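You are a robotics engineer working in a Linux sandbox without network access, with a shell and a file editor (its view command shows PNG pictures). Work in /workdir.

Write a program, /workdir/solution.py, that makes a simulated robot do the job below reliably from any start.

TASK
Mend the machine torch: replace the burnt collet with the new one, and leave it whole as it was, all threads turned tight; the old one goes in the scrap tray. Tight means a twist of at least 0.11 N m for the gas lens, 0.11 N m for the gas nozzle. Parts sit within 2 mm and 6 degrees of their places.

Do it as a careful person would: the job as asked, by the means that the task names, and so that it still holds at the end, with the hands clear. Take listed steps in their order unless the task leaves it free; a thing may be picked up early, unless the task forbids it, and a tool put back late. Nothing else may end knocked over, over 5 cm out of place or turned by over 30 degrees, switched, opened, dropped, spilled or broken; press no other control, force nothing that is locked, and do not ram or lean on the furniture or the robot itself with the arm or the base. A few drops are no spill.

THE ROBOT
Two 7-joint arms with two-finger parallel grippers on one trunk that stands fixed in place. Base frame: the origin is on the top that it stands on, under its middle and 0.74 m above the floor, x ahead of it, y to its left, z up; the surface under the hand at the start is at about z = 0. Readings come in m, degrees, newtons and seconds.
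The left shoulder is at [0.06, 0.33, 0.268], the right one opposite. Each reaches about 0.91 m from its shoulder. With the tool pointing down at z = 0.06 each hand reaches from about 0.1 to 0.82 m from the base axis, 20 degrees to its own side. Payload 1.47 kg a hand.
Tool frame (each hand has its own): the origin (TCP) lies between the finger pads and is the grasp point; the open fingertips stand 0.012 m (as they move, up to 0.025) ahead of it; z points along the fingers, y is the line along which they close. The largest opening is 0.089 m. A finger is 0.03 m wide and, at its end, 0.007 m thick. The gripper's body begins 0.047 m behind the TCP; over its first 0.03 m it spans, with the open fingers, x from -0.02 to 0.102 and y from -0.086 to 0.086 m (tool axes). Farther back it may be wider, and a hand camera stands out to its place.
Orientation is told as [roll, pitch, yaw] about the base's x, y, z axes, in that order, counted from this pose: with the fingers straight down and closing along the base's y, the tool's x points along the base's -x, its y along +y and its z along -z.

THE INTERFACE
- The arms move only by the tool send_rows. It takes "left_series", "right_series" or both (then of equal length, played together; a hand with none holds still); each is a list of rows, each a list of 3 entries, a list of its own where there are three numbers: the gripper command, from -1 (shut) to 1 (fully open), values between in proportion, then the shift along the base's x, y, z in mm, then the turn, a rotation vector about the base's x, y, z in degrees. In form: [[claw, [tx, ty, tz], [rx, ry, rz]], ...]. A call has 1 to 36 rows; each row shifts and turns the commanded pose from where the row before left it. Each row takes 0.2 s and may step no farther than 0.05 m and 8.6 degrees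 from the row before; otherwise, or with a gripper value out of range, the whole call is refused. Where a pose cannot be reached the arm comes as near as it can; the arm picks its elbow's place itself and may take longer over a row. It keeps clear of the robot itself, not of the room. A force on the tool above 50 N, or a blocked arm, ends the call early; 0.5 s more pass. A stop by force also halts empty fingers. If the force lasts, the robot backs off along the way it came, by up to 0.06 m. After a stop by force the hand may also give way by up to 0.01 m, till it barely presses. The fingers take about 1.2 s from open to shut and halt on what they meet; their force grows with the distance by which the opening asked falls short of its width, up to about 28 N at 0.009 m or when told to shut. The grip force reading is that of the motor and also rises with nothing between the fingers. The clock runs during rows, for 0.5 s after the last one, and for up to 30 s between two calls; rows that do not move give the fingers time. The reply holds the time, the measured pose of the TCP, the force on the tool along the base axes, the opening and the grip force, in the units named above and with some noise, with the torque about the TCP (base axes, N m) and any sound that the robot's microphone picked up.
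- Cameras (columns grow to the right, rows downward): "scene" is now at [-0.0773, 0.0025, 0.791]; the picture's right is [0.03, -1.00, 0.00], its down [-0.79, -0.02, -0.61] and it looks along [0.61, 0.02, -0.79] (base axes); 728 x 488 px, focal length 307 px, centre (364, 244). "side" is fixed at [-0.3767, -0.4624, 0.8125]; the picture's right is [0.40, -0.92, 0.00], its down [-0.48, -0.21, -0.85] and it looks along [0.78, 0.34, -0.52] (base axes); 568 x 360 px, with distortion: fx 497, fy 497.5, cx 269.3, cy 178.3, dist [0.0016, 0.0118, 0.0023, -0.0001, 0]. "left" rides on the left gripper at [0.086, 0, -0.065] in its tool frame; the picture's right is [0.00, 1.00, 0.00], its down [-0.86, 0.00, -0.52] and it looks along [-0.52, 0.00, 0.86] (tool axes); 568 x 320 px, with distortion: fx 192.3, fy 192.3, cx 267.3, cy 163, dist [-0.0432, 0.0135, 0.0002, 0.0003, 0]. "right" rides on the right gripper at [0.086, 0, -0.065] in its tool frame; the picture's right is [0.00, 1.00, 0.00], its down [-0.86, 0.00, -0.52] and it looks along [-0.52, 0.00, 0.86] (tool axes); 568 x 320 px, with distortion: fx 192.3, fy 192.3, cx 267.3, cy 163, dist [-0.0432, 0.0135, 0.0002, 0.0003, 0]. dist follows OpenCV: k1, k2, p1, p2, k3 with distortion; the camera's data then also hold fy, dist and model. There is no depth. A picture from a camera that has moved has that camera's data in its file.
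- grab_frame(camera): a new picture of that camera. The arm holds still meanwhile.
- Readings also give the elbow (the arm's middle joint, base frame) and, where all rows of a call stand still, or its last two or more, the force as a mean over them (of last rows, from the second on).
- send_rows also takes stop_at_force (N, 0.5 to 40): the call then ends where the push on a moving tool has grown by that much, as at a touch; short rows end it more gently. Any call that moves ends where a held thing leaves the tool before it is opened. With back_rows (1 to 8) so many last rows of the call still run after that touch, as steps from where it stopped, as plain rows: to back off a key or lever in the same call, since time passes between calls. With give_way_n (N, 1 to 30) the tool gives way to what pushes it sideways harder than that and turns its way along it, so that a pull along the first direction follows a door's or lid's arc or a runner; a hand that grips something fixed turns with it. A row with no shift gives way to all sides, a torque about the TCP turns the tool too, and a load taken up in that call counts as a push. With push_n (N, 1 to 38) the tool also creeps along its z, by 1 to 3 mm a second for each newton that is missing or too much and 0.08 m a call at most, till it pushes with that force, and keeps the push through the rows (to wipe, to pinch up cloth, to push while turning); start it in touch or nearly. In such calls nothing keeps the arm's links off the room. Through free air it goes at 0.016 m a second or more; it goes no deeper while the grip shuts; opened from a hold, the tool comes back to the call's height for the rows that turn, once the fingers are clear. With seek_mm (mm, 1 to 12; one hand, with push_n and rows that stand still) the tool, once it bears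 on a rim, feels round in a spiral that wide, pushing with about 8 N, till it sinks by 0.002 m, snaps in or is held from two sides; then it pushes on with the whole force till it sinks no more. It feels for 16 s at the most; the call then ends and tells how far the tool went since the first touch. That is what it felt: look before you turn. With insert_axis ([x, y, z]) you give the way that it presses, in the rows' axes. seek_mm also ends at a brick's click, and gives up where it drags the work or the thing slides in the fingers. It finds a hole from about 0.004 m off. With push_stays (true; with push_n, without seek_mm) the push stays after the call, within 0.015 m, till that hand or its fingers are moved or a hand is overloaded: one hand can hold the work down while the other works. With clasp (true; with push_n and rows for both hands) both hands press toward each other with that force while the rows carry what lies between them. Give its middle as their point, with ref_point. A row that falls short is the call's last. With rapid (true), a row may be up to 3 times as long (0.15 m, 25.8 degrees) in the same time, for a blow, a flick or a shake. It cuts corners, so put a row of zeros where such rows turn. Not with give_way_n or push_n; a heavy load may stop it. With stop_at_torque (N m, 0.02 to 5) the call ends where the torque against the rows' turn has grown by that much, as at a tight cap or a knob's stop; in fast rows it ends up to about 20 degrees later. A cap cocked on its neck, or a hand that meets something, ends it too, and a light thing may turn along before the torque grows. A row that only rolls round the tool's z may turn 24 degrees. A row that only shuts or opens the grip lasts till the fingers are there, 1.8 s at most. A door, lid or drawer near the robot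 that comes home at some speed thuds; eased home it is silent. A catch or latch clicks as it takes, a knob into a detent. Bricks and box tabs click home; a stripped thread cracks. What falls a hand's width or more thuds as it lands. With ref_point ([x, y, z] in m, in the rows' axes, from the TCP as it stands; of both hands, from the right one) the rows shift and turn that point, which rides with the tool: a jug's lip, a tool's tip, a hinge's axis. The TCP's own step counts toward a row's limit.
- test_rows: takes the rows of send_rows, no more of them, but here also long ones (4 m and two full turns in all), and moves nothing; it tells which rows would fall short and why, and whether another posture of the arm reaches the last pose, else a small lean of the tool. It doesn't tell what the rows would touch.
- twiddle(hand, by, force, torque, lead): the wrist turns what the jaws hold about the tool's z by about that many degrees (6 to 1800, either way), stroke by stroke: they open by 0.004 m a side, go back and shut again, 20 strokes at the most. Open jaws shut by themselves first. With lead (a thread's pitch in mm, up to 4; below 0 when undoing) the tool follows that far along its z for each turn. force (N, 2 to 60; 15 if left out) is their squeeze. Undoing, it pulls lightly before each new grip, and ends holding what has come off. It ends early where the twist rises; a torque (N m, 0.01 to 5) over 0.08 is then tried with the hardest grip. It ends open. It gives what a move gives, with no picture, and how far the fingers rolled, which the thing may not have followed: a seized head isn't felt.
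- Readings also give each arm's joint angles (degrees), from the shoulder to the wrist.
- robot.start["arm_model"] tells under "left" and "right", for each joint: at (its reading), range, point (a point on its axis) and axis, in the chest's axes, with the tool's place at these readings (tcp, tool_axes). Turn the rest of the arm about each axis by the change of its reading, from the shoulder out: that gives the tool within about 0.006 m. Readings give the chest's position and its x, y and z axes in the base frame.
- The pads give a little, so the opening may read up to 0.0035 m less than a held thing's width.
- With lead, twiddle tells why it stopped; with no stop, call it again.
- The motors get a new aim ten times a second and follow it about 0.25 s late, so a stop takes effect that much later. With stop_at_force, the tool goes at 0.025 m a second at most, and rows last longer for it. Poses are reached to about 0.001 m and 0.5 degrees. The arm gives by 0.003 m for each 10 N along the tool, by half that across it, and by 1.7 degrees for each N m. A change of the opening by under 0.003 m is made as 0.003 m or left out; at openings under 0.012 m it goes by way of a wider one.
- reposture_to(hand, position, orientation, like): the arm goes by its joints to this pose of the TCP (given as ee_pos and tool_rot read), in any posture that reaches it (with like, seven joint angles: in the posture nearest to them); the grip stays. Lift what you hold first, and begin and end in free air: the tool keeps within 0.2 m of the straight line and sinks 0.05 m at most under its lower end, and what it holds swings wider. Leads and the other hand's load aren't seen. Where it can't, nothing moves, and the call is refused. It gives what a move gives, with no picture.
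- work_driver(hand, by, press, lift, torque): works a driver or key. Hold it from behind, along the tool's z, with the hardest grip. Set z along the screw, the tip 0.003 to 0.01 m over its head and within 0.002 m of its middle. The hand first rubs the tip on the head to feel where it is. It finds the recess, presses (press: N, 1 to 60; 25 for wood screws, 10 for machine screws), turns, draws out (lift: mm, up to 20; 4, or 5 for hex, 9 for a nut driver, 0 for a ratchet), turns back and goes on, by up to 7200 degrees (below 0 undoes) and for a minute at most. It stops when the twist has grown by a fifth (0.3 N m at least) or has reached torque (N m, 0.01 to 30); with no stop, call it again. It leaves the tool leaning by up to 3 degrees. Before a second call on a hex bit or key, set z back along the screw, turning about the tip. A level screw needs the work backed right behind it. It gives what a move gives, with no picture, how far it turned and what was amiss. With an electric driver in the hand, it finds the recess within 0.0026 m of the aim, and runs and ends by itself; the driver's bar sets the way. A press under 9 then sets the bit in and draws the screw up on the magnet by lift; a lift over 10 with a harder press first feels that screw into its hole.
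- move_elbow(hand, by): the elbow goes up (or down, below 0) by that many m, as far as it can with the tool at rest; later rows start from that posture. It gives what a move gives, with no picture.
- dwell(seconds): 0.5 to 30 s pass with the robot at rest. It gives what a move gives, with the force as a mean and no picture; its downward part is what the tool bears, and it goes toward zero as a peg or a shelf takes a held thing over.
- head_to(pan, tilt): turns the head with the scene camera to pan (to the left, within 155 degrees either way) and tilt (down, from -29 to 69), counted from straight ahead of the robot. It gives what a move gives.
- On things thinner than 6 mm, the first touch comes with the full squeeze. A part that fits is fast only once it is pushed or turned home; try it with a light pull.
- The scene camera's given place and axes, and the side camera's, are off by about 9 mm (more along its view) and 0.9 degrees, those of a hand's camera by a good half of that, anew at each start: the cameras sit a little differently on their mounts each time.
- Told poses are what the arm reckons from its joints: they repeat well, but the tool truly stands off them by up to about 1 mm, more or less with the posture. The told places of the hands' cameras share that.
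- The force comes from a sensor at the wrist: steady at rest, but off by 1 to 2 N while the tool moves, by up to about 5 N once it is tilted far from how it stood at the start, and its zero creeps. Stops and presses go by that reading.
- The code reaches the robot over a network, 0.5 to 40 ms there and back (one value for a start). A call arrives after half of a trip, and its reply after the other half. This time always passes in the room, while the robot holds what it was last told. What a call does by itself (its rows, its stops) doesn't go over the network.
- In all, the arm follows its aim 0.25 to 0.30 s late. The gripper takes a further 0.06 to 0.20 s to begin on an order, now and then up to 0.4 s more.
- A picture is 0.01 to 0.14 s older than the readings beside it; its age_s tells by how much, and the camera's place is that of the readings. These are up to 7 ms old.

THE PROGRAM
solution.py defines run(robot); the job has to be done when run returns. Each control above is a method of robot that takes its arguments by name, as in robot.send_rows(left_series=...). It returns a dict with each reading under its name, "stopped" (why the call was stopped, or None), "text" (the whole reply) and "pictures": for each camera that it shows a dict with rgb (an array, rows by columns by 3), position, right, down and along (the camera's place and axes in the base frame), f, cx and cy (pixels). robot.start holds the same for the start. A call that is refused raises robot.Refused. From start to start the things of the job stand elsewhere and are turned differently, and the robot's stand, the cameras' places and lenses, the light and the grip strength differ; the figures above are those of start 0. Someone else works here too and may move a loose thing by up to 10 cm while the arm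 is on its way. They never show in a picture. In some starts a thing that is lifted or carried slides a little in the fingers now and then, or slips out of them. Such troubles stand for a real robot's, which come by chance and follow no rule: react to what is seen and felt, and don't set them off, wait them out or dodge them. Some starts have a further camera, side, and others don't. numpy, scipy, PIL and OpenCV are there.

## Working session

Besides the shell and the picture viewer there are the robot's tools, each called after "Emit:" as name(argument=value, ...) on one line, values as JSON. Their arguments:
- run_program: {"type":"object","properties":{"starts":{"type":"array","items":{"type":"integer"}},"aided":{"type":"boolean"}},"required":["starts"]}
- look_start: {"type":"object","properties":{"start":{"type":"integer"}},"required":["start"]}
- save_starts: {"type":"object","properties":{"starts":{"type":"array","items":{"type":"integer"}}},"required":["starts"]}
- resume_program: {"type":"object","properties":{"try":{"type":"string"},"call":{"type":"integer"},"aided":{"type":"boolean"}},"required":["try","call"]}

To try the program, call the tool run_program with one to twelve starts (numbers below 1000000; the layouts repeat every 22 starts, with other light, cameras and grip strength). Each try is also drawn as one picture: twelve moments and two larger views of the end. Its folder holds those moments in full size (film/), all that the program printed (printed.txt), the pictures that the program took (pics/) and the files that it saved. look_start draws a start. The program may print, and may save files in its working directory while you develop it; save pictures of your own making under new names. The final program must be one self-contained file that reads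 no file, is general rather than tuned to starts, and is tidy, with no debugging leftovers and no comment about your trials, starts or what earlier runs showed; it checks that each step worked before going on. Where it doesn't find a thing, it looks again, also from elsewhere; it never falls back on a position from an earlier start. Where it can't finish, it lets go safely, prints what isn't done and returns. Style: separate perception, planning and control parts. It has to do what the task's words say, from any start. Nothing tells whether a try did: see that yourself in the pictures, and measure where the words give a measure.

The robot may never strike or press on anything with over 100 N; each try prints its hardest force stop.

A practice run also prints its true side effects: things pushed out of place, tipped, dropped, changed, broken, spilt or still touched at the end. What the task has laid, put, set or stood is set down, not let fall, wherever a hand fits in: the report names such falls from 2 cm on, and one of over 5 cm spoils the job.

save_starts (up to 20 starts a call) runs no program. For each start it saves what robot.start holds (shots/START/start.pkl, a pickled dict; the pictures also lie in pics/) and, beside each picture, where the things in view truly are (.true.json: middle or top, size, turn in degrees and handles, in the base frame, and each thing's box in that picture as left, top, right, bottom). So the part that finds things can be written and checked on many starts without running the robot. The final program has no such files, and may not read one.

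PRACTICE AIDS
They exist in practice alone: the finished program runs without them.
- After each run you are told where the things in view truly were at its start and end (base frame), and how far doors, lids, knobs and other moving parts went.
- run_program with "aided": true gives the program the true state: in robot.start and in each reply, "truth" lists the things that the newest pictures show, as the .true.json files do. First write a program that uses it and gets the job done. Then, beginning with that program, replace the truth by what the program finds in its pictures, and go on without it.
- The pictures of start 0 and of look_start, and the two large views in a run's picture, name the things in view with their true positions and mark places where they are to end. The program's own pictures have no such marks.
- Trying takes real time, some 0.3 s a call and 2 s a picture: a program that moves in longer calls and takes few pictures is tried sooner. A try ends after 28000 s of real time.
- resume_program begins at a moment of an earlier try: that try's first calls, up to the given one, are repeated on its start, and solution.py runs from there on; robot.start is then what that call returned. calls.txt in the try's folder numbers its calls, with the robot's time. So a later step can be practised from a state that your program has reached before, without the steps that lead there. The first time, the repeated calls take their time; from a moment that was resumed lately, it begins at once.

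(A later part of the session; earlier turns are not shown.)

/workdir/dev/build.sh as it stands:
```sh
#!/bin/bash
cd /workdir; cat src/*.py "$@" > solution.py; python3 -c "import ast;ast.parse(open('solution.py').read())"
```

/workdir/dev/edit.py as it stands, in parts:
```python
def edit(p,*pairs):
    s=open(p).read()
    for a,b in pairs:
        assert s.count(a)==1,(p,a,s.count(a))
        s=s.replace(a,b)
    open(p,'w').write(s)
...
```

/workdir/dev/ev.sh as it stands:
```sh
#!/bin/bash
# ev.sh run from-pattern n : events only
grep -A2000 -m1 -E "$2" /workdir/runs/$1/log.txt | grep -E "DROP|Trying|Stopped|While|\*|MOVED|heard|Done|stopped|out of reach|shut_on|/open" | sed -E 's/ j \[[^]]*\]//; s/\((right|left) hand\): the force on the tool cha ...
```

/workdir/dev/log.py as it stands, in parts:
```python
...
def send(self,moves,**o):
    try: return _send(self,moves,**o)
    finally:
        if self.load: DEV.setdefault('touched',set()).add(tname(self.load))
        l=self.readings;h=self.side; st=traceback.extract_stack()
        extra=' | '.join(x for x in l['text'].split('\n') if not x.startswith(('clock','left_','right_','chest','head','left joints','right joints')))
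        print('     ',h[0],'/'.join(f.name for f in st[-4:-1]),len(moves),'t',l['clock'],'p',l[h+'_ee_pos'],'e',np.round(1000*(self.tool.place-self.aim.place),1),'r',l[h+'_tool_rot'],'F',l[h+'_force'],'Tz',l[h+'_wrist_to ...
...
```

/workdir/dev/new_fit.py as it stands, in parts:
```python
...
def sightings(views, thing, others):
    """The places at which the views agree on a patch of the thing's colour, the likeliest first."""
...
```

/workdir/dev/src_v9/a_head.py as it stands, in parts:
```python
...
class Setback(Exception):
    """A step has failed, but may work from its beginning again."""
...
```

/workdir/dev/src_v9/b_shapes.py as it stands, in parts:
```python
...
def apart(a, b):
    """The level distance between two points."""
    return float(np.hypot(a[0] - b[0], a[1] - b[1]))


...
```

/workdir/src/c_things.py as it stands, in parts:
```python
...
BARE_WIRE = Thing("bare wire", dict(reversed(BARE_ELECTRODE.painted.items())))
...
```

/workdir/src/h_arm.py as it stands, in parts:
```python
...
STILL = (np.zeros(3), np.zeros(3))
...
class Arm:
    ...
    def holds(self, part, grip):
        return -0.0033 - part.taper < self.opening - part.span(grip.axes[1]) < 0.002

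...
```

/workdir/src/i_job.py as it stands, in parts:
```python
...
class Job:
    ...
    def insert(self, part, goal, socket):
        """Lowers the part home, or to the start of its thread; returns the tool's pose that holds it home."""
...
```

```bash
cd /workdir && cat src/h_arm*; grep -n -B3 -A3 "w 0.0156" runs/044_start131919/log.txt | cut -c1-250; grep -n "280\.\|279\." runs/044_start131919/calls.txt | head
```

```text
# ----------------------------------------------------------------------------
# Control
# ----------------------------------------------------------------------------

STILL = (np.zeros(3), np.zeros(3))
MOST_ROWS = 36


def moves_through(tools):
    """The (shift, turn) pairs that lead from each of these poses to the next."""
    return [(b.place - a.place, Rotation.from_matrix(b.axes @ a.axes.T).as_rotvec(degrees=True))
            for a, b in zip(tools, tools[1:])]


class Arm:
    """Moves one arm and its gripper. `aim` is the commanded pose and `tool` the measured one."""

    def __init__(self, robot, side, planner):
        self.robot, self.side, self.planner = robot, side, planner
        self.readings = robot.start
        self.aim, self.asked_opening = self.tool, self.opening
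        self.load, self.grip = None, None
        model = robot.start["arm_model"][side]
        self.wrist_sense = -np.sign(np.dot(model["axis"][6], model["tool_axes"][2]))

    def reading(self, name):
        return np.array(self.readings[f"{self.side}_{name}"], float)

    @property
    def tool(self):
        axes = Rotation.from_euler("xyz", self.reading("tool_rot"), degrees=True).as_matrix()
        return Pose(self.reading("ee_pos"), axes @ np.diag([-1.0, 1.0, -1.0]))

    @property
    def opening(self):
        return float(self.reading("width"))

    @property
    def swing(self):
        """The camera's swing from pointing away from the shoulder, as the wrist is wound."""
        wound = self.wrist_sense * self.reading("joint angles")[6]
        return wound + wrap(self.planner.swing(self.tool) - wound)

    @property
    def links(self):
        """Convex pieces that the arm stays within."""
        ball = lathed((0.05, -0.085), (0.1, -0.03), (0.1, 0.03), (0.05, 0.085), sides=8)
        shoulder, tool = self.planner.shoulder, self.tool
        joints = [shoulder * (1, 1, 0.3), shoulder, self.reading("elbow"), self.planner.wrist(tool), tool.place]
        return [np.vstack([start + ball, end + ball]) for start, end in zip(joints, joints[1:])]

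    @property
    def held(self):
        """The part in the hand, if there is one, with its pose."""
        return {self.load: self.tool * self.grip} if self.load else {}

    def holds(self, part, grip):
        return -0.0033 - part.taper < self.opening - part.span(grip.axes[1]) < 0.002

    def rows(self, moves):
        """These (shift, turn) pairs as the robot takes them."""
        claw = float(np.clip(2 * self.asked_opening / FULL_OPENING - 1, -1, 1))
        rows = [[claw, np.round(1000 * shift, 1).tolist(), spin.tolist()] for shift, spin in moves]
        return {f"{self.side}_series": rows}

    def send(self, moves, **options):
        """Plays (shift, turn) rows as far as the arm follows them, and tells whether something stopped them."""
        # The robot takes shifts in tenths of a millimetre, so each row makes up for the one before.
        totals = np.round(np.cumsum([np.zeros(3)] + [shift for shift, _ in moves], axis=0), 4)
        moves = list(zip(np.diff(totals, axis=0), (spin for _, spin in moves)))
        for first in range(0, len(moves), MOST_ROWS):
            batch, before = moves[first:first + MOST_ROWS], self.aim
            self.readings = self.robot.send_rows(**self.rows(batch), **options)
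            for shift, spin in batch:
                self.aim = Pose(self.aim.place + shift,
                                Rotation.from_rotvec(spin, degrees=True).as_matrix() @ self.aim.axes)
            stopped = self.readings["stopped"]
            short = "out of reach" in self.readings["text"] or np.linalg.norm(self.aim.place - self.tool.place) > 0.005
            if stopped and "on the row's line" in stopped:
                way = self.aim.place - before.place
                self.aim = before.shifted(way * ((self.tool.place - before.place) @ way) / (way @ way + 1e-12))
            elif stopped or short or "push_n" in options:
                self.aim = self.tool
            if self.load and not self.holds(self.load, self.grip):
                part, self.load = self.load, None
                raise Slip(part, self.tool.place)
            if stopped or short:
                break
        return bool(stopped)

    def follow(self, legs, pace, **options):
        """Goes straight from pose to pose; each leg is (pose, spin about the vertical)."""
        return self.send(moves_through(waypoints(self.aim, legs, pace)), **options)

    def can_follow(self, legs):
        """Asks the robot whether these legs are in reach and clear of its own body."""
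        tools = waypoints(self.aim, legs, 0.03)
        picked = np.linspace(0, len(tools) - 1, min(len(tools), MOST_ROWS + 1)).round().astype(int)
        return "fall short" not in self.robot.test_rows(**self.rows(moves_through([tools[k] for k in picked])))["text"]

    def go(self, legs, pace):
        """Follows the legs through free air. A push may have left the robot's aim off; that is made up for."""
        goal = legs[-1][0]
        for _ in range(2):
            if self.follow(legs, pace):
                raise Setback("the hand has met something")
            miss = np.linalg.norm(self.tool.place - goal.place)
            if miss < 0.0015:
                return
            self.aim, legs = self.tool, [(goal, 0.0)]
        if miss > 0.004:
            raise Setback("the arm has fallen short")

    def move(self, goal):
        self.go([(goal, wrap(goal.yaw - self.aim.yaw))], 0.03)

    def travel(self, goal):
        """Goes round and over the things on the bench to this pose."""
        sag = self.planner.highest_elbow(self.tool) - self.reading("elbow")[2]
        if sag > 0.1:
            self.readings = self.robot.move_elbow(hand=self.side, by=float(sag))
            self.aim = self.tool
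        balls = hand_balls(self.opening)
        if self.load:
            balls = np.vstack([balls, held_balls(self.load, self.grip)])
        ways = self.planner.ways(self.aim, goal, self.swing, balls, self.planner.world.without(self.load))
        legs = next(filter(self.can_follow, ways), None)
        if legs is None:
            raise Setback("the arm has no way to its goal")
        self.go(legs, 0.03 if self.load else 0.04)

    def feel(self, goal, force, pace=0.005):
        """Goes slowly toward the goal, and tells whether it touched something on the way."""
        return self.follow([(goal, wrap(goal.yaw - self.aim.yaw))], pace, stop_at_force=force)

    def seek(self, force=6):
        """Feels round in a spiral till the held part sinks, then pushes it home."""
        self.send([STILL] * 2, push_n=force, seek_mm=4, insert_axis=[0, 0, -1])

    def roll(self, degrees, rate, lead=0.0, **options):
        """Turns about the vertical, rising by `lead` for each turn to the left."""
        count = int(np.ceil(abs(degrees) / rate))
        row = (lead * degrees / 360 / max(count, 1) * UP, degrees / max(count, 1) * UP)
        return self.send([row] * count + [STILL], **options)

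    def resists_pull(self):
        """Lifts the held part a little, and comes down again if it holds the hand back."""
        self.send([STILL] * 2)
        before = self.reading("force")[2]
        self.send([(0.003 * UP, np.zeros(3)), STILL, STILL])
        resists = self.reading("force")[2] < before - 4
        if resists:
            self.send([(-0.003 * UP, np.zeros(3)), STILL])
        return resists

    def open(self, opening):
        self.load, self.asked_opening = None, opening
        self.send([STILL])

    def shut_on(self, part, grip):
        self.asked_opening = 0.0
        self.send([STILL])
        if not self.holds(part, grip):
            raise Setback(f"the fingers have missed the {part.name}")
        self.load, self.grip = part, grip


162-   * refine True torch at [ 0.5997 -0.0747  0.    ] yaw -0.3 lean 0.0 ERR [-0.3  0.3] cpu 0.1
163-      r move/go/follow 2 t 277.1 p [0.6, -0.075, 0.1495] e [ 0.3 -0.3 -0. ] r [0.1, 0.0, -149.9] F [-0.2, -0.2, 0.3] Tz 0.0 w 0.0328 j [-115, -39, 128, 89, 33, 66, -24] 
164-      r pick/feel/follow 5 t 278.7 p [0.5999, -0.0746, 0.1325] e [ 0.2  0.1 -0.5] r [0.1, -0.1, -149.9] F [-0.3, -0.2, 0.4] Tz 0.01 w 0.0328 j [-115, -41, 128, 91, 34, 64, -25] 
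165:      r transfer/pick/shut_on 1 t 280.1 p [0.6, -0.0748, 0.1326] e [ 0.3 -0.1 -0.4] r [0.2, 0.0, -149.9] F [-0.3, 0.0, 0.3] Tz 0.0 w 0.0156 j [-115, -41, 128, 91, 34, 64, -25] 
166-Trying again, since the fingers have missed the burnt collet.
167-      r transfer/free_hand/open 1 t 281.0 p [0.6, -0.0748, 0.1325] e [ 0.3 -0.1 -0.5] r [0.2, -0.1, -149.9] F [-0.3, 0.1, 0.2] Tz 0.0 w 0.0272 j [-115, -41, 128, 91, 34, 64, -25] 
168-      r free_hand/feel/follow 12 t 284.0 p [0.5996, -0.0746, 0.1826] e [-0.1  0.1 -0.4] r [0.2, -0.1, -149.9] F [-0.5, -0.2, 0.0] Tz 0.0 w 0.0272 j [-115, -37, 127, 87, 30, 70, -23] 
159:159 280.1 s send_rows
```

```bash
cd /workdir && export OMP_NUM_THREADS=1; cat dev/edit.py | head -20; python - <<'E'
import sys; sys.path.insert(0,'/workdir/dev')
from edit import edit
import glob
f3=glob.glob('/workdir/src/f3_eyes*')[0]; h=glob.glob('/workdir/src/h_arm*')[0]
edit(f3,("""            radius, least = (0.06, 0.3) if guise is BARE_WIRE else (0.1, 0.15)
            places = [place for vote, place in sightings(views, guise, others)
                      if vote > 0.5 and apart(place, spot) < radius]
""","""            radius, least = (0.06, 0.3) if guise is BARE_WIRE else (0.1, 0.15)
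            quorum = 0.5 if guise is BARE_WIRE else 1 / len(views)      # more than a single view can give
            places = [place for vote, place in sightings(views, guise, others)
                      if vote > quorum and apart(place, spot) < radius]
"""))
edit(h,("""        self.send([STILL])
        if not self.holds(part, grip):
            raise Setback(f"the fingers have missed the {part.name}")
        self.load, self.grip = part, grip
""","""        for _ in range(2):      # the fingers may be late
            self.send([STILL])
            if self.holds(part, grip):
                self.load, self.grip = part, grip
                return
        raise Setback(f"the fingers have missed the {part.name}")
"""))
E
dev/build.sh dev/log.py; cat dev/drop.py dev/drop2.py
```

```text
def edit(p,*pairs):
    s=open(p).read()
    for a,b in pairs:
        assert s.count(a)==1,(p,a,s.count(a))
        s=s.replace(a,b)
    open(p,'w').write(s)
def between(p,a,b,new):
    s=open(p).read(); i=s.index(a); j=s.index(b,i) if b else len(s)
    open(p,'w').write(s[:i]+new+s[j:])

# ---- development only: let parts fall on the way, to practise the recovery
_carry=Job.carry
def carry(self,part,destination):
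    if 'rng' not in DEV:
        DEV['rng']=np.random.default_rng(int(abs(self.world[TORCH].place[0]*1e7))%100000)
        DEV['plan']=set(DEV['rng'].choice(DROPS,NDROPS,replace=False).tolist()); print('plan',sorted(DEV['plan']))
    k=10-len(self.steps)
    if k in DEV['plan']: DEV['plan'].discard(k); DEV['drop']=True
    return _carry(self,part,destination)
Job.carry=carry
_send2=Arm.send
def send2(self,moves,**o):
    if DEV.pop('drop',False):
        k=int(len(moves)*DEV['rng'].uniform(0.15,0.95)); part=self.load
        _send2(self,moves[:max(k,1)])
        self.load=None; self.asked_opening=self.opening+0.012
        print('DROP',part.name,(self.tool*self.grip).place)
        _send2(self,(moves[k:]+[STILL]*3)[:3]); self.asked_opening=0.0; _send2(self,[STILL])
        raise Slip(part,self.tool.place)
    return _send2(self,moves,**o)
Arm.send=send2
DROPS,NDROPS=list(range(10)),3

# ---- development only: let parts fall beside the torch, to practise the recovery
_carry=Job.carry
def carry(self,part,destination):
    if 'rng' not in DEV:
        DEV['rng']=np.random.default_rng(int(abs(self.world[TORCH].place[0]*1e7))%100000)
        DEV['plan']=set(DEV['rng'].choice(DROPS,NDROPS,replace=False).tolist()); print('plan',sorted(DEV['plan']))
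    k=10-len(self.steps); arm=self.arm; rng=DEV['rng']
    if k in DEV['plan'] and upright(arm.tool*arm.grip):
        DEV['plan'].discard(k)
        r=rng.uniform(0.035,0.07); spot=self.world[TORCH](turn('z',rng.uniform(0,360))@(r,0,0))
        tool=arm.planner.within_reach(Pose(spot+0.2*UP,tool_axes(arm.planner.bearing(spot)+np.clip(arm.swing,-100,100))))
        arm.travel(tool); arm.load=None
        print('DROP',part.name,(arm.tool*arm.grip).place)
        arm.open(arm.opening+0.012); arm.open(0.0)
        raise Slip(part,arm.tool.place)
    return _carry(self,part,destination)
Job.carry=carry
_dis=Job.dislodge
def dislodge(self,part):
    print('SHOVE',part.name,self.world[part](part.middle)); return _dis(self,part)
Job.dislodge=dislodge
DROPS,NDROPS=list(range(10)),3
```

```bash
cd /workdir && cat dev/build.sh dev/base.py
```

```text
#!/bin/bash
cd /workdir; cat src/*.py "$@" > solution.py; python3 -c "import ast;ast.parse(open('solution.py').read())"
import pickle,glob,json,os,time
_src=''.join(open(f).read() for f in sorted(glob.glob('/workdir/src/*.py')))
exec(compile(_src,'solution','exec'))
from PIL import Image,ImageDraw
np.set_printoptions(precision=4,suppress=True,linewidth=200)
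def V(f,cal=None,own=()):
    r=pickle.load(open(f,'rb')); return View(list(r['pictures'].values())[0],cal,own)
def overlay(v,items,win=None,s=4,margin=15):
    if win is None: win=v.window([p for sh,po,_ in items for p in placed(sh,po)],margin)
    im=Image.fromarray(np.clip(crop(v.image,win)*120,0,255).astype('uint8')); im=im.resize((im.width*s,im.height*s),Image.BICUBIC); d=ImageDraw.Draw(im)
    for sh,po,hid in items:
        pts,_=outline(v,sh,po,hid)
        if len(pts):
            for u,w in (v.project(po(pts))-win[:2]+0.5)*s: d.point([u,w],fill=(0,255,0)); d.point([u-1,w],fill=(0,255,0))
    return im
def sheet(ims,n=4,out='/tmp/m.png',labels=None):
    w=max(i.width for i in ims);h=max(i.height for i in ims)
    W=Image.new('RGB',(w*n,h*((len(ims)+n-1)//n))); d=ImageDraw.Draw(W)
    for k,i in enumerate(ims):
        W.paste(i,((k%n)*w,(k//n)*h))
        if labels: d.text(((k%n)*w+2,(k//n)*h+2),str(labels[k]),fill=(255,0,255))
    W.save(out)
def load(f):
    r=pickle.load(open(f,'rb'))
    for p in r['pictures'].values():
        if np.ndim(p['rgb'])<3: p['rgb']=cv2.imdecode(p['rgb'],1)
    r['pic']=list(r['pictures'].values())[0]; r['T']={t['name']:t for t in r.get('truth',[]) if 'centre' in t}
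    return r
```

Emit:
run_program(starts=[146857,49705,392987,884013,507558,799977,116607,61738,800074,317128,286490,579956], aided=true)

```text
start 146857: the program ran to its end; ended at 1066 s after 566 calls; force stops 0; side effects: none; picture: runs/045_start146857/film.png
truly, at the start (base frame, m): insulator ring middle [0.6, -0.075, 0.088], turned 0.0 degrees; new collet middle [0.324, -0.145, 0.016], turned -155.0 degrees; wire guide middle [0.634, -0.075, 0.12], turned 0.0 degrees; gas nozzle middle [0.6, -0.075, 0.118], turned 0.0 degrees; scrap top [0.39, 0.05, 0.004], turned 0.0 degrees; slotted block middle [0.4, -0.225, 0.014], turned 9.0 degrees; scrap tray middle [0.39, 0.05, 0.013], turned 0.0 degrees; spares holder middle [0.41, -0.07, 0.015], turned 0.0 degrees
truly, at the end (base frame, m): insulator ring middle [0.601, -0.075, 0.088], turned 1.0 degrees; new collet middle [0.6, -0.075, 0.102], turned 142.0 degrees; pointed tungsten electrode middle [0.6, -0.075, 0.118], turned -75.0 degrees; wire guide middle [0.634, -0.075, 0.12], turned 0.0 degrees; gas lens middle [0.6, -0.075, 0.112], turned 5.0 degrees; gas nozzle middle [0.6, -0.075, 0.118], turned -10.0 degrees; burnt collet middle [0.39, 0.051, 0.02], turned 64.0 degrees; scrap top [0.39, 0.05, 0.004], turned 0.0 degrees
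Trying again, since the electrode has left the fingers.
Trying again, since the electrode had to be pushed into the open.
Trying again, since the electrode had to be pushed into the open.
Trying again, since the electrode has left the fingers.
Trying again, since the electrode has left the fingers.
Trying again, since the electrode has left the fingers.

start 49705: the program ran to its end; ended at 561 s after 329 calls; force stops 0; side effects: none; picture: runs/045_start49705/film.png
truly, at the start (base frame, m): new collet middle [0.324, -0.145, 0.016], turned -155.0 degrees; wire guide middle [0.634, -0.075, 0.12], turned 0.0 degrees; gas nozzle middle [0.6, -0.075, 0.118], turned 0.0 degrees; scrap top [0.39, 0.05, 0.004], turned 0.0 degrees; scrap tray middle [0.39, 0.05, 0.013], turned 0.0 degrees; slotted block middle [0.4, -0.225, 0.014], turned 9.0 degrees; spares holder middle [0.41, -0.07, 0.015], turned 0.0 degrees
truly, at the end (base frame, m): new collet middle [0.6, -0.075, 0.102], turned 141.0 degrees; wire guide middle [0.634, -0.075, 0.12], turned 0.0 degrees; gas nozzle middle [0.6, -0.075, 0.118], turned 11.0 degrees; burnt collet middle [0.39, 0.049, 0.02], turned 63.0 degrees; scrap top [0.39, 0.05, 0.004], turned 0.0 degrees

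start 392987: the program ran to its end; ended at 662 s after 385 calls; force stops 0; side effects: none; picture: runs/045_start392987/film.png
truly, at the start (base frame, m): insulator ring middle [0.65, -0.075, 0.088], turned 0.0 degrees; new collet middle [0.554, 0.008, 0.016], turned -46.0 degrees; wire guide middle [0.684, -0.075, 0.12], turned 0.0 degrees; gas nozzle middle [0.65, -0.075, 0.118], turned 0.0 degrees; scrap top [0.44, 0.05, 0.004], turned 0.0 degrees; scrap tray middle [0.44, 0.05, 0.013], turned 0.0 degrees; spares holder middle [0.46, -0.07, 0.015], turned 0.0 degrees; slotted block middle [0.45, -0.225, 0.014], turned 9.0 degrees
truly, at the end (base frame, m): insulator ring middle [0.65, -0.075, 0.088], turned 0.0 degrees; new collet middle [0.65, -0.075, 0.102], turned -17.0 degrees; wire guide middle [0.684, -0.075, 0.12], turned 0.0 degrees; gas nozzle middle [0.65, -0.075, 0.118], turned 12.0 degrees; scrap top [0.44, 0.05, 0.004], turned 0.0 degrees
Trying again, since the wire guide has left the fingers.

start 884013: the program ran to its end; ended at 780 s after 448 calls; force stops 0; side effects: wj lens on the floor; picture: runs/045_start884013/film.png
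truly, at the start (base frame, m): insulator ring middle [0.407, -0.371, 0.088], turned -45.0 degrees; new collet middle [0.396, -0.262, 0.016], turned 32.0 degrees; pointed tungsten electrode middle [0.407, -0.371, 0.118], turned -45.0 degrees; wire guide middle [0.43, -0.395, 0.12], turned -45.0 degrees; gas lens middle [0.407, -0.371, 0.112], turned -45.0 degrees; gas nozzle middle [0.407, -0.371, 0.118], turned -45.0 degrees; scrap top [0.346, -0.134, 0.004], turned -45.0 degrees; leaflet middle [0.684, -0.272, 0.133], turned -53.0 degrees; scrap tray middle [0.346, -0.134, 0.013], turned -45.0 degrees; spares holder middle [0.276, -0.233, 0.015], turned -45.0 degrees
truly, at the end (base frame, m): insulator ring middle [0.407, -0.371, 0.088], turned -45.0 degrees; new collet middle [0.396, -0.262, 0.016], turned 32.0 degrees; pointed tungsten electrode middle [0.406, -0.371, 0.118], turned -45.0 degrees; wire guide middle [0.296, -0.494, 0.035], turned -30.0 degrees; gas nozzle middle [0.55, -0.513, 0.027], turned -36.0 degrees; scrap top [0.346, -0.134, 0.004], turned -45.0 degrees
Trying again, since the wire guide has left the fingers.
Trying again, since the fingers have missed the wire guide.
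Trying again, since the gas lens has left the fingers.
Stopped, since the gas lens is nowhere to be seen.
Not done: unscrew the gas lens.
Not done: pull the electrode out.
Not done: put the burnt collet in the scrap tray.
Not done: fit the new collet.
Not done: fit the electrode.
Not done: screw the gas lens on.
Not done: screw the gas nozzle on.
Not done: fit the wire guide.

start 507558: the program ran to its end; ended at 574 s after 331 calls; force stops 0; side effects: none; picture: runs/045_start507558/film.png
truly, at the start (base frame, m): insulator ring middle [0.6, -0.025, 0.088], turned 0.0 degrees; new collet middle [0.542, -0.162, 0.016], turned 90.0 degrees; wire guide middle [0.634, -0.025, 0.12], turned 0.0 degrees; gas nozzle middle [0.6, -0.025, 0.118], turned 0.0 degrees; scrap top [0.39, 0.1, 0.004], turned 0.0 degrees; slotted block middle [0.4, -0.175, 0.014], turned 9.0 degrees; spares holder middle [0.41, -0.02, 0.015], turned 0.0 degrees; scrap tray middle [0.39, 0.1, 0.013], turned 0.0 degrees
truly, at the end (base frame, m): insulator ring middle [0.6, -0.025, 0.088], turned 0.0 degrees; new collet middle [0.601, -0.025, 0.102], turned 90.0 degrees; wire guide middle [0.634, -0.025, 0.12], turned 0.0 degrees; gas nozzle middle [0.6, -0.025, 0.118], turned 8.0 degrees; burnt collet middle [0.391, 0.1, 0.02], turned 61.0 degrees; scrap top [0.39, 0.1, 0.004], turned 0.0 degrees

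start 799977: the program ran to its end; ended at 622 s after 362 calls; force stops 0; side effects: none; picture: runs/045_start799977/film.png
truly, at the start (base frame, m): insulator ring middle [0.6, -0.025, 0.088], turned 0.0 degrees; new collet middle [0.587, -0.129, 0.016], turned -166.0 degrees; wire guide middle [0.634, -0.025, 0.12], turned 0.0 degrees; gas nozzle middle [0.6, -0.025, 0.118], turned 0.0 degrees; scrap top [0.39, 0.1, 0.004], turned 0.0 degrees; scrap tray middle [0.39, 0.1, 0.013], turned 0.0 degrees; spares holder middle [0.41, -0.02, 0.015], turned 0.0 degrees; slotted block middle [0.4, -0.175, 0.014], turned 9.0 degrees; leaflet middle [0.7, 0.193, 0.133], turned -2.0 degrees
truly, at the end (base frame, m): insulator ring middle [0.6, -0.025, 0.088], turned 0.0 degrees; new collet middle [0.6, -0.025, 0.102], turned -151.0 degrees; wire guide middle [0.633, -0.025, 0.12], turned -1.0 degrees; gas nozzle middle [0.6, -0.025, 0.118], turned 4.0 degrees; burnt collet middle [0.391, 0.1, 0.02], turned 52.0 degrees; scrap top [0.39, 0.1, 0.004], turned 0.0 degrees
Trying again, since the burnt collet has left the fingers.

start 116607: the program ran to its end; ended at 652 s after 376 calls; force stops 0; side effects: none; picture: runs/045_start116607/film.png
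truly, at the start (base frame, m): insulator ring middle [0.6, -0.075, 0.088], turned 0.0 degrees; new collet middle [0.324, -0.145, 0.016], turned -155.0 degrees; wire guide middle [0.634, -0.075, 0.12], turned 0.0 degrees; gas nozzle middle [0.6, -0.075, 0.118], turned 0.0 degrees; scrap top [0.39, 0.05, 0.004], turned 0.0 degrees; slotted block middle [0.4, -0.225, 0.014], turned 9.0 degrees; spares holder middle [0.41, -0.07, 0.015], turned 0.0 degrees; scrap tray middle [0.39, 0.05, 0.013], turned 0.0 degrees
truly, at the end (base frame, m): insulator ring middle [0.6, -0.075, 0.088], turned 0.0 degrees; new collet middle [0.6, -0.075, 0.102], turned 141.0 degrees; wire guide middle [0.634, -0.075, 0.12], turned 0.0 degrees; gas nozzle middle [0.6, -0.075, 0.118], turned -78.0 degrees; scrap top [0.39, 0.05, 0.004], turned 0.0 degrees
Trying again, since the gas nozzle has left the fingers.

start 61738: the program ran to its end; ended at 595 s after 337 calls; force stops 0; side effects: none; picture: runs/045_start61738/film.png
truly, at the start (base frame, m): new collet middle [0.603, 0.129, 0.016], turned 155.0 degrees; wire guide middle [0.684, -0.025, 0.12], turned 0.0 degrees; gas nozzle middle [0.65, -0.025, 0.118], turned 0.0 degrees; scrap top [0.477, 0.068, 0.004], turned -178.0 degrees; slotted block middle [0.45, -0.175, 0.014], turned 9.0 degrees; scrap tray middle [0.477, 0.068, 0.013], turned -178.0 degrees; spares holder middle [0.46, -0.02, 0.015], turned 0.0 degrees
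truly, at the end (base frame, m): new collet middle [0.65, -0.025, 0.102], turned 124.0 degrees; wire guide middle [0.684, -0.025, 0.12], turned 0.0 degrees; gas nozzle middle [0.65, -0.025, 0.118], turned 7.0 degrees; burnt collet middle [0.477, 0.068, 0.02], turned 60.0 degrees; scrap top [0.477, 0.068, 0.004], turned -178.0 degrees

start 800074: the program ran to its end; ended at 584 s after 346 calls; force stops 0; side effects: none; picture: runs/045_start800074/film.png
truly, at the start (base frame, m): insulator ring middle [0.6, -0.075, 0.088], turned 0.0 degrees; new collet middle [0.429, -0.155, 0.016], turned -41.0 degrees; wire guide middle [0.634, -0.075, 0.12], turned 0.0 degrees; gas lens middle [0.6, -0.075, 0.112], turned 0.0 degrees; gas nozzle middle [0.6, -0.075, 0.118], turned 0.0 degrees; scrap top [0.39, 0.05, 0.004], turned 0.0 degrees; scrap tray middle [0.39, 0.05, 0.013], turned 0.0 degrees; leaflet middle [0.598, 0.224, 0.133], turned 1.0 degrees; slotted block middle [0.4, -0.225, 0.014], turned 9.0 degrees; spares holder middle [0.41, -0.07, 0.015], turned 0.0 degrees
truly, at the end (base frame, m): new collet middle [0.6, -0.075, 0.102], turned -127.0 degrees; wire guide middle [0.634, -0.075, 0.12], turned 0.0 degrees; gas lens middle [0.6, -0.075, 0.112], turned 2.0 degrees; gas nozzle middle [0.6, -0.075, 0.118], turned 9.0 degrees; scrap top [0.39, 0.05, 0.004], turned 0.0 degrees

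start 317128: the program ran to its end; ended at 567 s after 329 calls; force stops 0; side effects: none; picture: runs/045_start317128/film.png
truly, at the start (base frame, m): insulator ring middle [0.65, -0.025, 0.088], turned 0.0 degrees; new collet middle [0.564, 0.025, 0.016], turned -105.0 degrees; wire guide middle [0.684, -0.025, 0.12], turned 0.0 degrees; gas nozzle middle [0.65, -0.025, 0.118], turned 0.0 degrees; scrap top [0.44, 0.1, 0.004], turned 0.0 degrees; scrap tray middle [0.44, 0.1, 0.013], turned 0.0 degrees; spares holder middle [0.46, -0.02, 0.015], turned 0.0 degrees; slotted block middle [0.45, -0.175, 0.014], turned 9.0 degrees
truly, at the end (base frame, m): insulator ring middle [0.65, -0.025, 0.088], turned 0.0 degrees; new collet middle [0.65, -0.025, 0.102], turned -106.0 degrees; wire guide middle [0.684, -0.025, 0.12], turned -1.0 degrees; gas nozzle middle [0.65, -0.025, 0.118], turned 6.0 degrees; burnt collet middle [0.44, 0.098, 0.02], turned 64.0 degrees; scrap top [0.44, 0.1, 0.004], turned 0.0 degrees

start 286490: the program ran to its end; ended at 620 s after 357 calls; force stops 0; side effects: none; picture: runs/045_start286490/film.png
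truly, at the start (base frame, m): insulator ring middle [0.65, -0.025, 0.088], turned 0.0 degrees; new collet middle [0.603, 0.129, 0.016], turned 155.0 degrees; wire guide middle [0.684, -0.025, 0.12], turned 0.0 degrees; gas nozzle middle [0.65, -0.025, 0.118], turned 0.0 degrees; scrap top [0.477, 0.068, 0.004], turned -178.0 degrees; slotted block middle [0.45, -0.175, 0.014], turned 9.0 degrees; spares holder middle [0.46, -0.02, 0.015], turned 0.0 degrees; scrap tray middle [0.477, 0.068, 0.013], turned -178.0 degrees
truly, at the end (base frame, m): insulator ring middle [0.65, -0.025, 0.088], turned 0.0 degrees; new collet middle [0.65, -0.025, 0.102], turned 143.0 degrees; wire guide middle [0.683, -0.025, 0.12], turned 0.0 degrees; gas nozzle middle [0.65, -0.025, 0.118], turned 9.0 degrees; burnt collet middle [0.477, 0.067, 0.02], turned 57.0 degrees; scrap top [0.477, 0.068, 0.004], turned -178.0 degrees
Trying again, since the fingers have missed the gas lens.

start 579956: the program ran to its end; ended at 614 s after 342 calls; force stops 0; side effects: none; picture: runs/045_start579956/film.png
truly, at the start (base frame, m): insulator ring middle [0.225, -0.1, 0.088], turned -90.0 degrees; new collet middle [0.327, -0.181, 0.016], turned 80.0 degrees; pointed tungsten electrode middle [0.225, -0.1, 0.118], turned -90.0 degrees; wire guide middle [0.225, -0.134, 0.12], turned -90.0 degrees; gas lens middle [0.225, -0.1, 0.112], turned -90.0 degrees; gas nozzle middle [0.225, -0.1, 0.118], turned -90.0 degrees; scrap top [0.35, 0.11, 0.004], turned -90.0 degrees; spares holder middle [0.23, 0.09, 0.015], turned -90.0 degrees; scrap tray middle [0.35, 0.11, 0.013], turned -90.0 degrees; leaflet middle [0.553, -0.033, 0.133], turned -81.0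 degrees; slotted block middle [0.075, 0.1, 0.014], turned -81.0 degrees
truly, at the end (base frame, m): insulator ring middle [0.225, -0.1, 0.088], turned -90.0 degrees; new collet middle [0.225, -0.1, 0.102], turned 131.0 degrees; pointed tungsten electrode middle [0.225, -0.1, 0.118], turned -93.0 degrees; wire guide middle [0.225, -0.134, 0.12], turned -90.0 degrees; gas lens middle [0.225, -0.1, 0.112], turned -85.0 degrees; gas nozzle middle [0.225, -0.1, 0.118], turned -75.0 degrees; burnt collet middle [0.35, 0.11, 0.02], turned -154.0 degrees; scrap top [0.35, 0.11, 0.004], turned -90.0 degrees
```

```bash
cd /workdir; dev/ev.sh 045_start884013 "find_torch" 200 190 | grep -v "unscrew/rewind" | head -60
```

```text
   * find_loose True leaflet at [ 0.6889 -0.2653 -0.    ] yaw -52.2 lean 0.0
   * find_torch None torch at [ 0.4048 -0.3703  0.    ] yaw -40.0 lean 0.0 ERR [-2.2  0.7]
   * calibrate True torch at [ 0.4055 -0.3715  0.    ] yaw -44.5 lean 0.0 ERR [-1.5 -0.5]
   * find_loose True leaflet at [ 0.6897 -0.2666 -0.    ] yaw -52.2 lean 0.0 ERR [ 5.7  5.4 -0.5] tyaw -53.0 ttilt 0
   * find_loose True scrap tray at [ 0.343  -0.1341 -0.    ] yaw 135.0 lean 0.0 ERR [-3.  -0.1 -0.5] tyaw -45.0 ttilt 0
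   * find_loose True spares holder at [ 0.2728 -0.2346  0.    ] yaw -44.4 lean 0.0 ERR [-3.2 -1.6  0. ] tyaw -45.0 ttilt 0
   * find_loose True slotted block at [ 0.1551 -0.3389  0.    ] yaw -35.2 lean 0.0 ERR [-3.9 -2.9  0. ] tyaw -36.0 ttilt 0
   * find_loose True new collet at [ 0.3942 -0.2622  0.    ] yaw 0.0 lean 0.0 ERR [-1.8 -0.2 -0.5] tyaw 32.0 ttilt 0
      r pick/approach/open 1 t 53.2 p [0.4051, -0.3697, 0.2302] r [0.2, 0.0, -81.6] F [0.1, 0.1, 0.1] w 0.0559 
   * refine True torch at [ 0.405  -0.3711  0.    ] yaw -44.5 lean 0.0 ERR [-2.  -0.1]
      r transfer/pick/shut_on 1 t 64.6 p [0.4384, -0.4044, 0.1193] r [-0.2, 0.1, 135.7] F [0.1, 0.2, 0.4] w 0.0359 
      r travel/go/follow 14 t 68.7 p [0.4117, -0.4233, 0.206] r [-0.2, 0.2, 138.4] F [-0.1, 0.5, 0.2] w 0.0 stopped in row 5 (right hand): the held thing left the tool; the commanded pose is
Trying again, since the wire guide has left the fingers.
      r transfer/free_hand/open 1 t 69.9 p [0.4114, -0.4236, 0.2061] r [-0.2, 0.2, 138.3] F [0.1, 0.1, 0.2] w 0.012 
   * find_part True wire guide at [ 0.4134 -0.4007  0.0964] yaw -78.0 lean 18.3 ERR [  3.5 -11.8   4.9] tyaw -82.0 ttilt 17
      r pick/approach/open 1 t 116.8 p [0.4399, -0.3856, 0.2142] r [0.0, 0.0, -96.1] F [0.1, 0.2, 0.2] w 0.0559 
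      r transfer/pick/shut_on 1 t 129.8 p [0.4197, -0.4048, 0.1323] r [8.9, -5.9, 103.8] F [-0.1, 0.2, 3.3] w 0.0385 
      r transfer/pick/shut_on 1 t 130.6 p [0.4197, -0.4048, 0.1323] r [8.9, -5.9, 103.8] F [-0.2, 0.3, 3.3] w 0.0385 
Trying again, since the fingers have missed the wire guide.
      r transfer/free_hand/open 1 t 131.8 p [0.4194, -0.4048, 0.1306] r [8.9, -5.9, 103.8] F [0.0, 0.1, 0.2] w 0.0507 
   * find_part True wire guide at [ 0.4169 -0.4061  0.0979] yaw -76.2 lean 15.2 ERR [-1.7 -0.7  0.3] tyaw -77.0 ttilt 15
      r pick/approach/open 1 t 177.4 p [0.4425, -0.3676, 0.2447] r [-0.1, -0.1, -95.7] F [0.1, 0.2, 0.1] w 0.0556 
      r transfer/pick/shut_on 1 t 189.8 p [0.414, -0.398, 0.1313] r [-1.0, 15.2, 104.0] F [0.4, 0.5, 0.1] w 0.0359 
   * check_grip None wire guide at [ 0.3069 -0.4982  0.0818] yaw -29.9 lean 0.2 ERR [-0.  -0.1  0.7] tyaw -30.0 ttilt 1
      r lower/feel/follow 10 t 202.4 p [0.3067, -0.5001, 0.0349] r [-0.3, 0.0, 150.2] F [0.2, 0.1, 0.3] w 0.0359 stopped in row 6 TOUCH
      r transfer/put/open 1 t 203.5 p [0.3067, -0.5001, 0.0348] r [0.1, -0.1, 150.2] F [0.0, 0.3, 0.2] w 0.0556 
Done: take the wire guide off.
      r pick/approach/open 1 t 205.8 p [0.3063, -0.5, 0.1062] r [0.2, -0.1, 150.1] F [0.1, 0.1, 0.1] w 0.0556 
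   * refine True torch at [ 0.4054 -0.3716  0.    ] yaw -44.6 lean 0.0 ERR [-1.6 -0.6]
      r transfer/pick/shut_on 1 t 214.6 p [0.4046, -0.3716, 0.1265] r [-0.1, 0.1, -179.6] F [0.1, 0.0, 0.5] w 0.0348 
   * check_grip None gas nozzle at [ 0.5447 -0.5116  0.0817] yaw -59.9 lean 0.0 ERR [-2.3  0.4  0.7] tyaw -40.0 ttilt 0
      r lower/feel/follow 11 t 284.6 p [0.5496, -0.513, 0.0365] r [0.0, 0.0, 165.2] F [0.4, -0.1, 0.6] w 0.0356 stopped in row 6 TOUCH
      r transfer/put/open 1 t 285.7 p [0.5495, -0.513, 0.0364] r [0.0, 0.0, 165.2] F [0.0, 0.1, 0.4] w 0.0556 
Done: unscrew the gas nozzle.
      r pick/approach/open 1 t 288.0 p [0.5494, -0.5133, 0.0905] r [0.0, 0.0, 165.2] F [0.1, 0.1, 0.3] w 0.0416 
   * refine True torch at [ 0.4053 -0.3712  0.    ] yaw -44.5 lean 0.0 ERR [-1.7 -0.2]
      r transfer/pick/shut_on 1 t 296.0 p [0.4048, -0.3716, 0.1294] r [0.1, 0.1, -179.5] F [-0.1, 0.1, 0.4] w 0.0216 
      r travel/go/follow 26 t 359.0 p [0.4121, -0.4851, 0.2055] r [0.0, 0.1, -146.9] F [-0.6, -0.1, 0.2] w 0.0 heard: thud, thud | stopped in row 12 (right hand): the held thing left the too
Trying again, since the gas lens has left the fingers.
      r transfer/free_hand/open 1 t 360.2 p [0.4121, -0.4853, 0.2055] r [0.0, 0.1, -147.0] F [-0.2, 0.2, 0.1] w 0.012 heard: thud, thud, thud, thud
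   * find_part False gas lens
   * find_part False gas lens
   * find_part False gas lens
   * find_part False gas lens
   * find_part False gas lens
   * find_part False gas lens
   * find_part False gas lens
   * KNOCK leaflet at [ 0.6897 -0.2666 -0.    ] yaw -52.2 lean 0.0 ERR [ 5.7  5.4 -0.5] tyaw -53.0 ttilt 0 -> leaflet at [ 0.682  -0.2708 -0.    ] yaw -52.2 lean 0.0 ERR [-2.   1.2 -0.5] tya
   * find_part False gas lens
   * KNOCK leaflet at [ 0.682  -0.2708 -0.    ] yaw -52.2 lean 0.0 ERR [-2.   1.2 -0.5] tyaw -53.0 ttilt 0 -> leaflet at [ 0.6847 -0.2727 -0.    ] yaw -52.3 lean 0.0 ERR [ 0.7 -0.7 -0.5] tya
   * find_part False gas lens
   * find_part False gas lens
   * find_part False gas lens
   * MISSES scrap tray at [ 0.343  -0.1341 -0.    ] yaw 135.0 lean 0.0
   * find_loose False scrap tray at [ 0.343  -0.1341 -0.    ] yaw 135.0 lean 0.0
   * find_part False gas lens
   * find_part False gas lens
Stopped, since the gas lens is nowhere to be seen.
```

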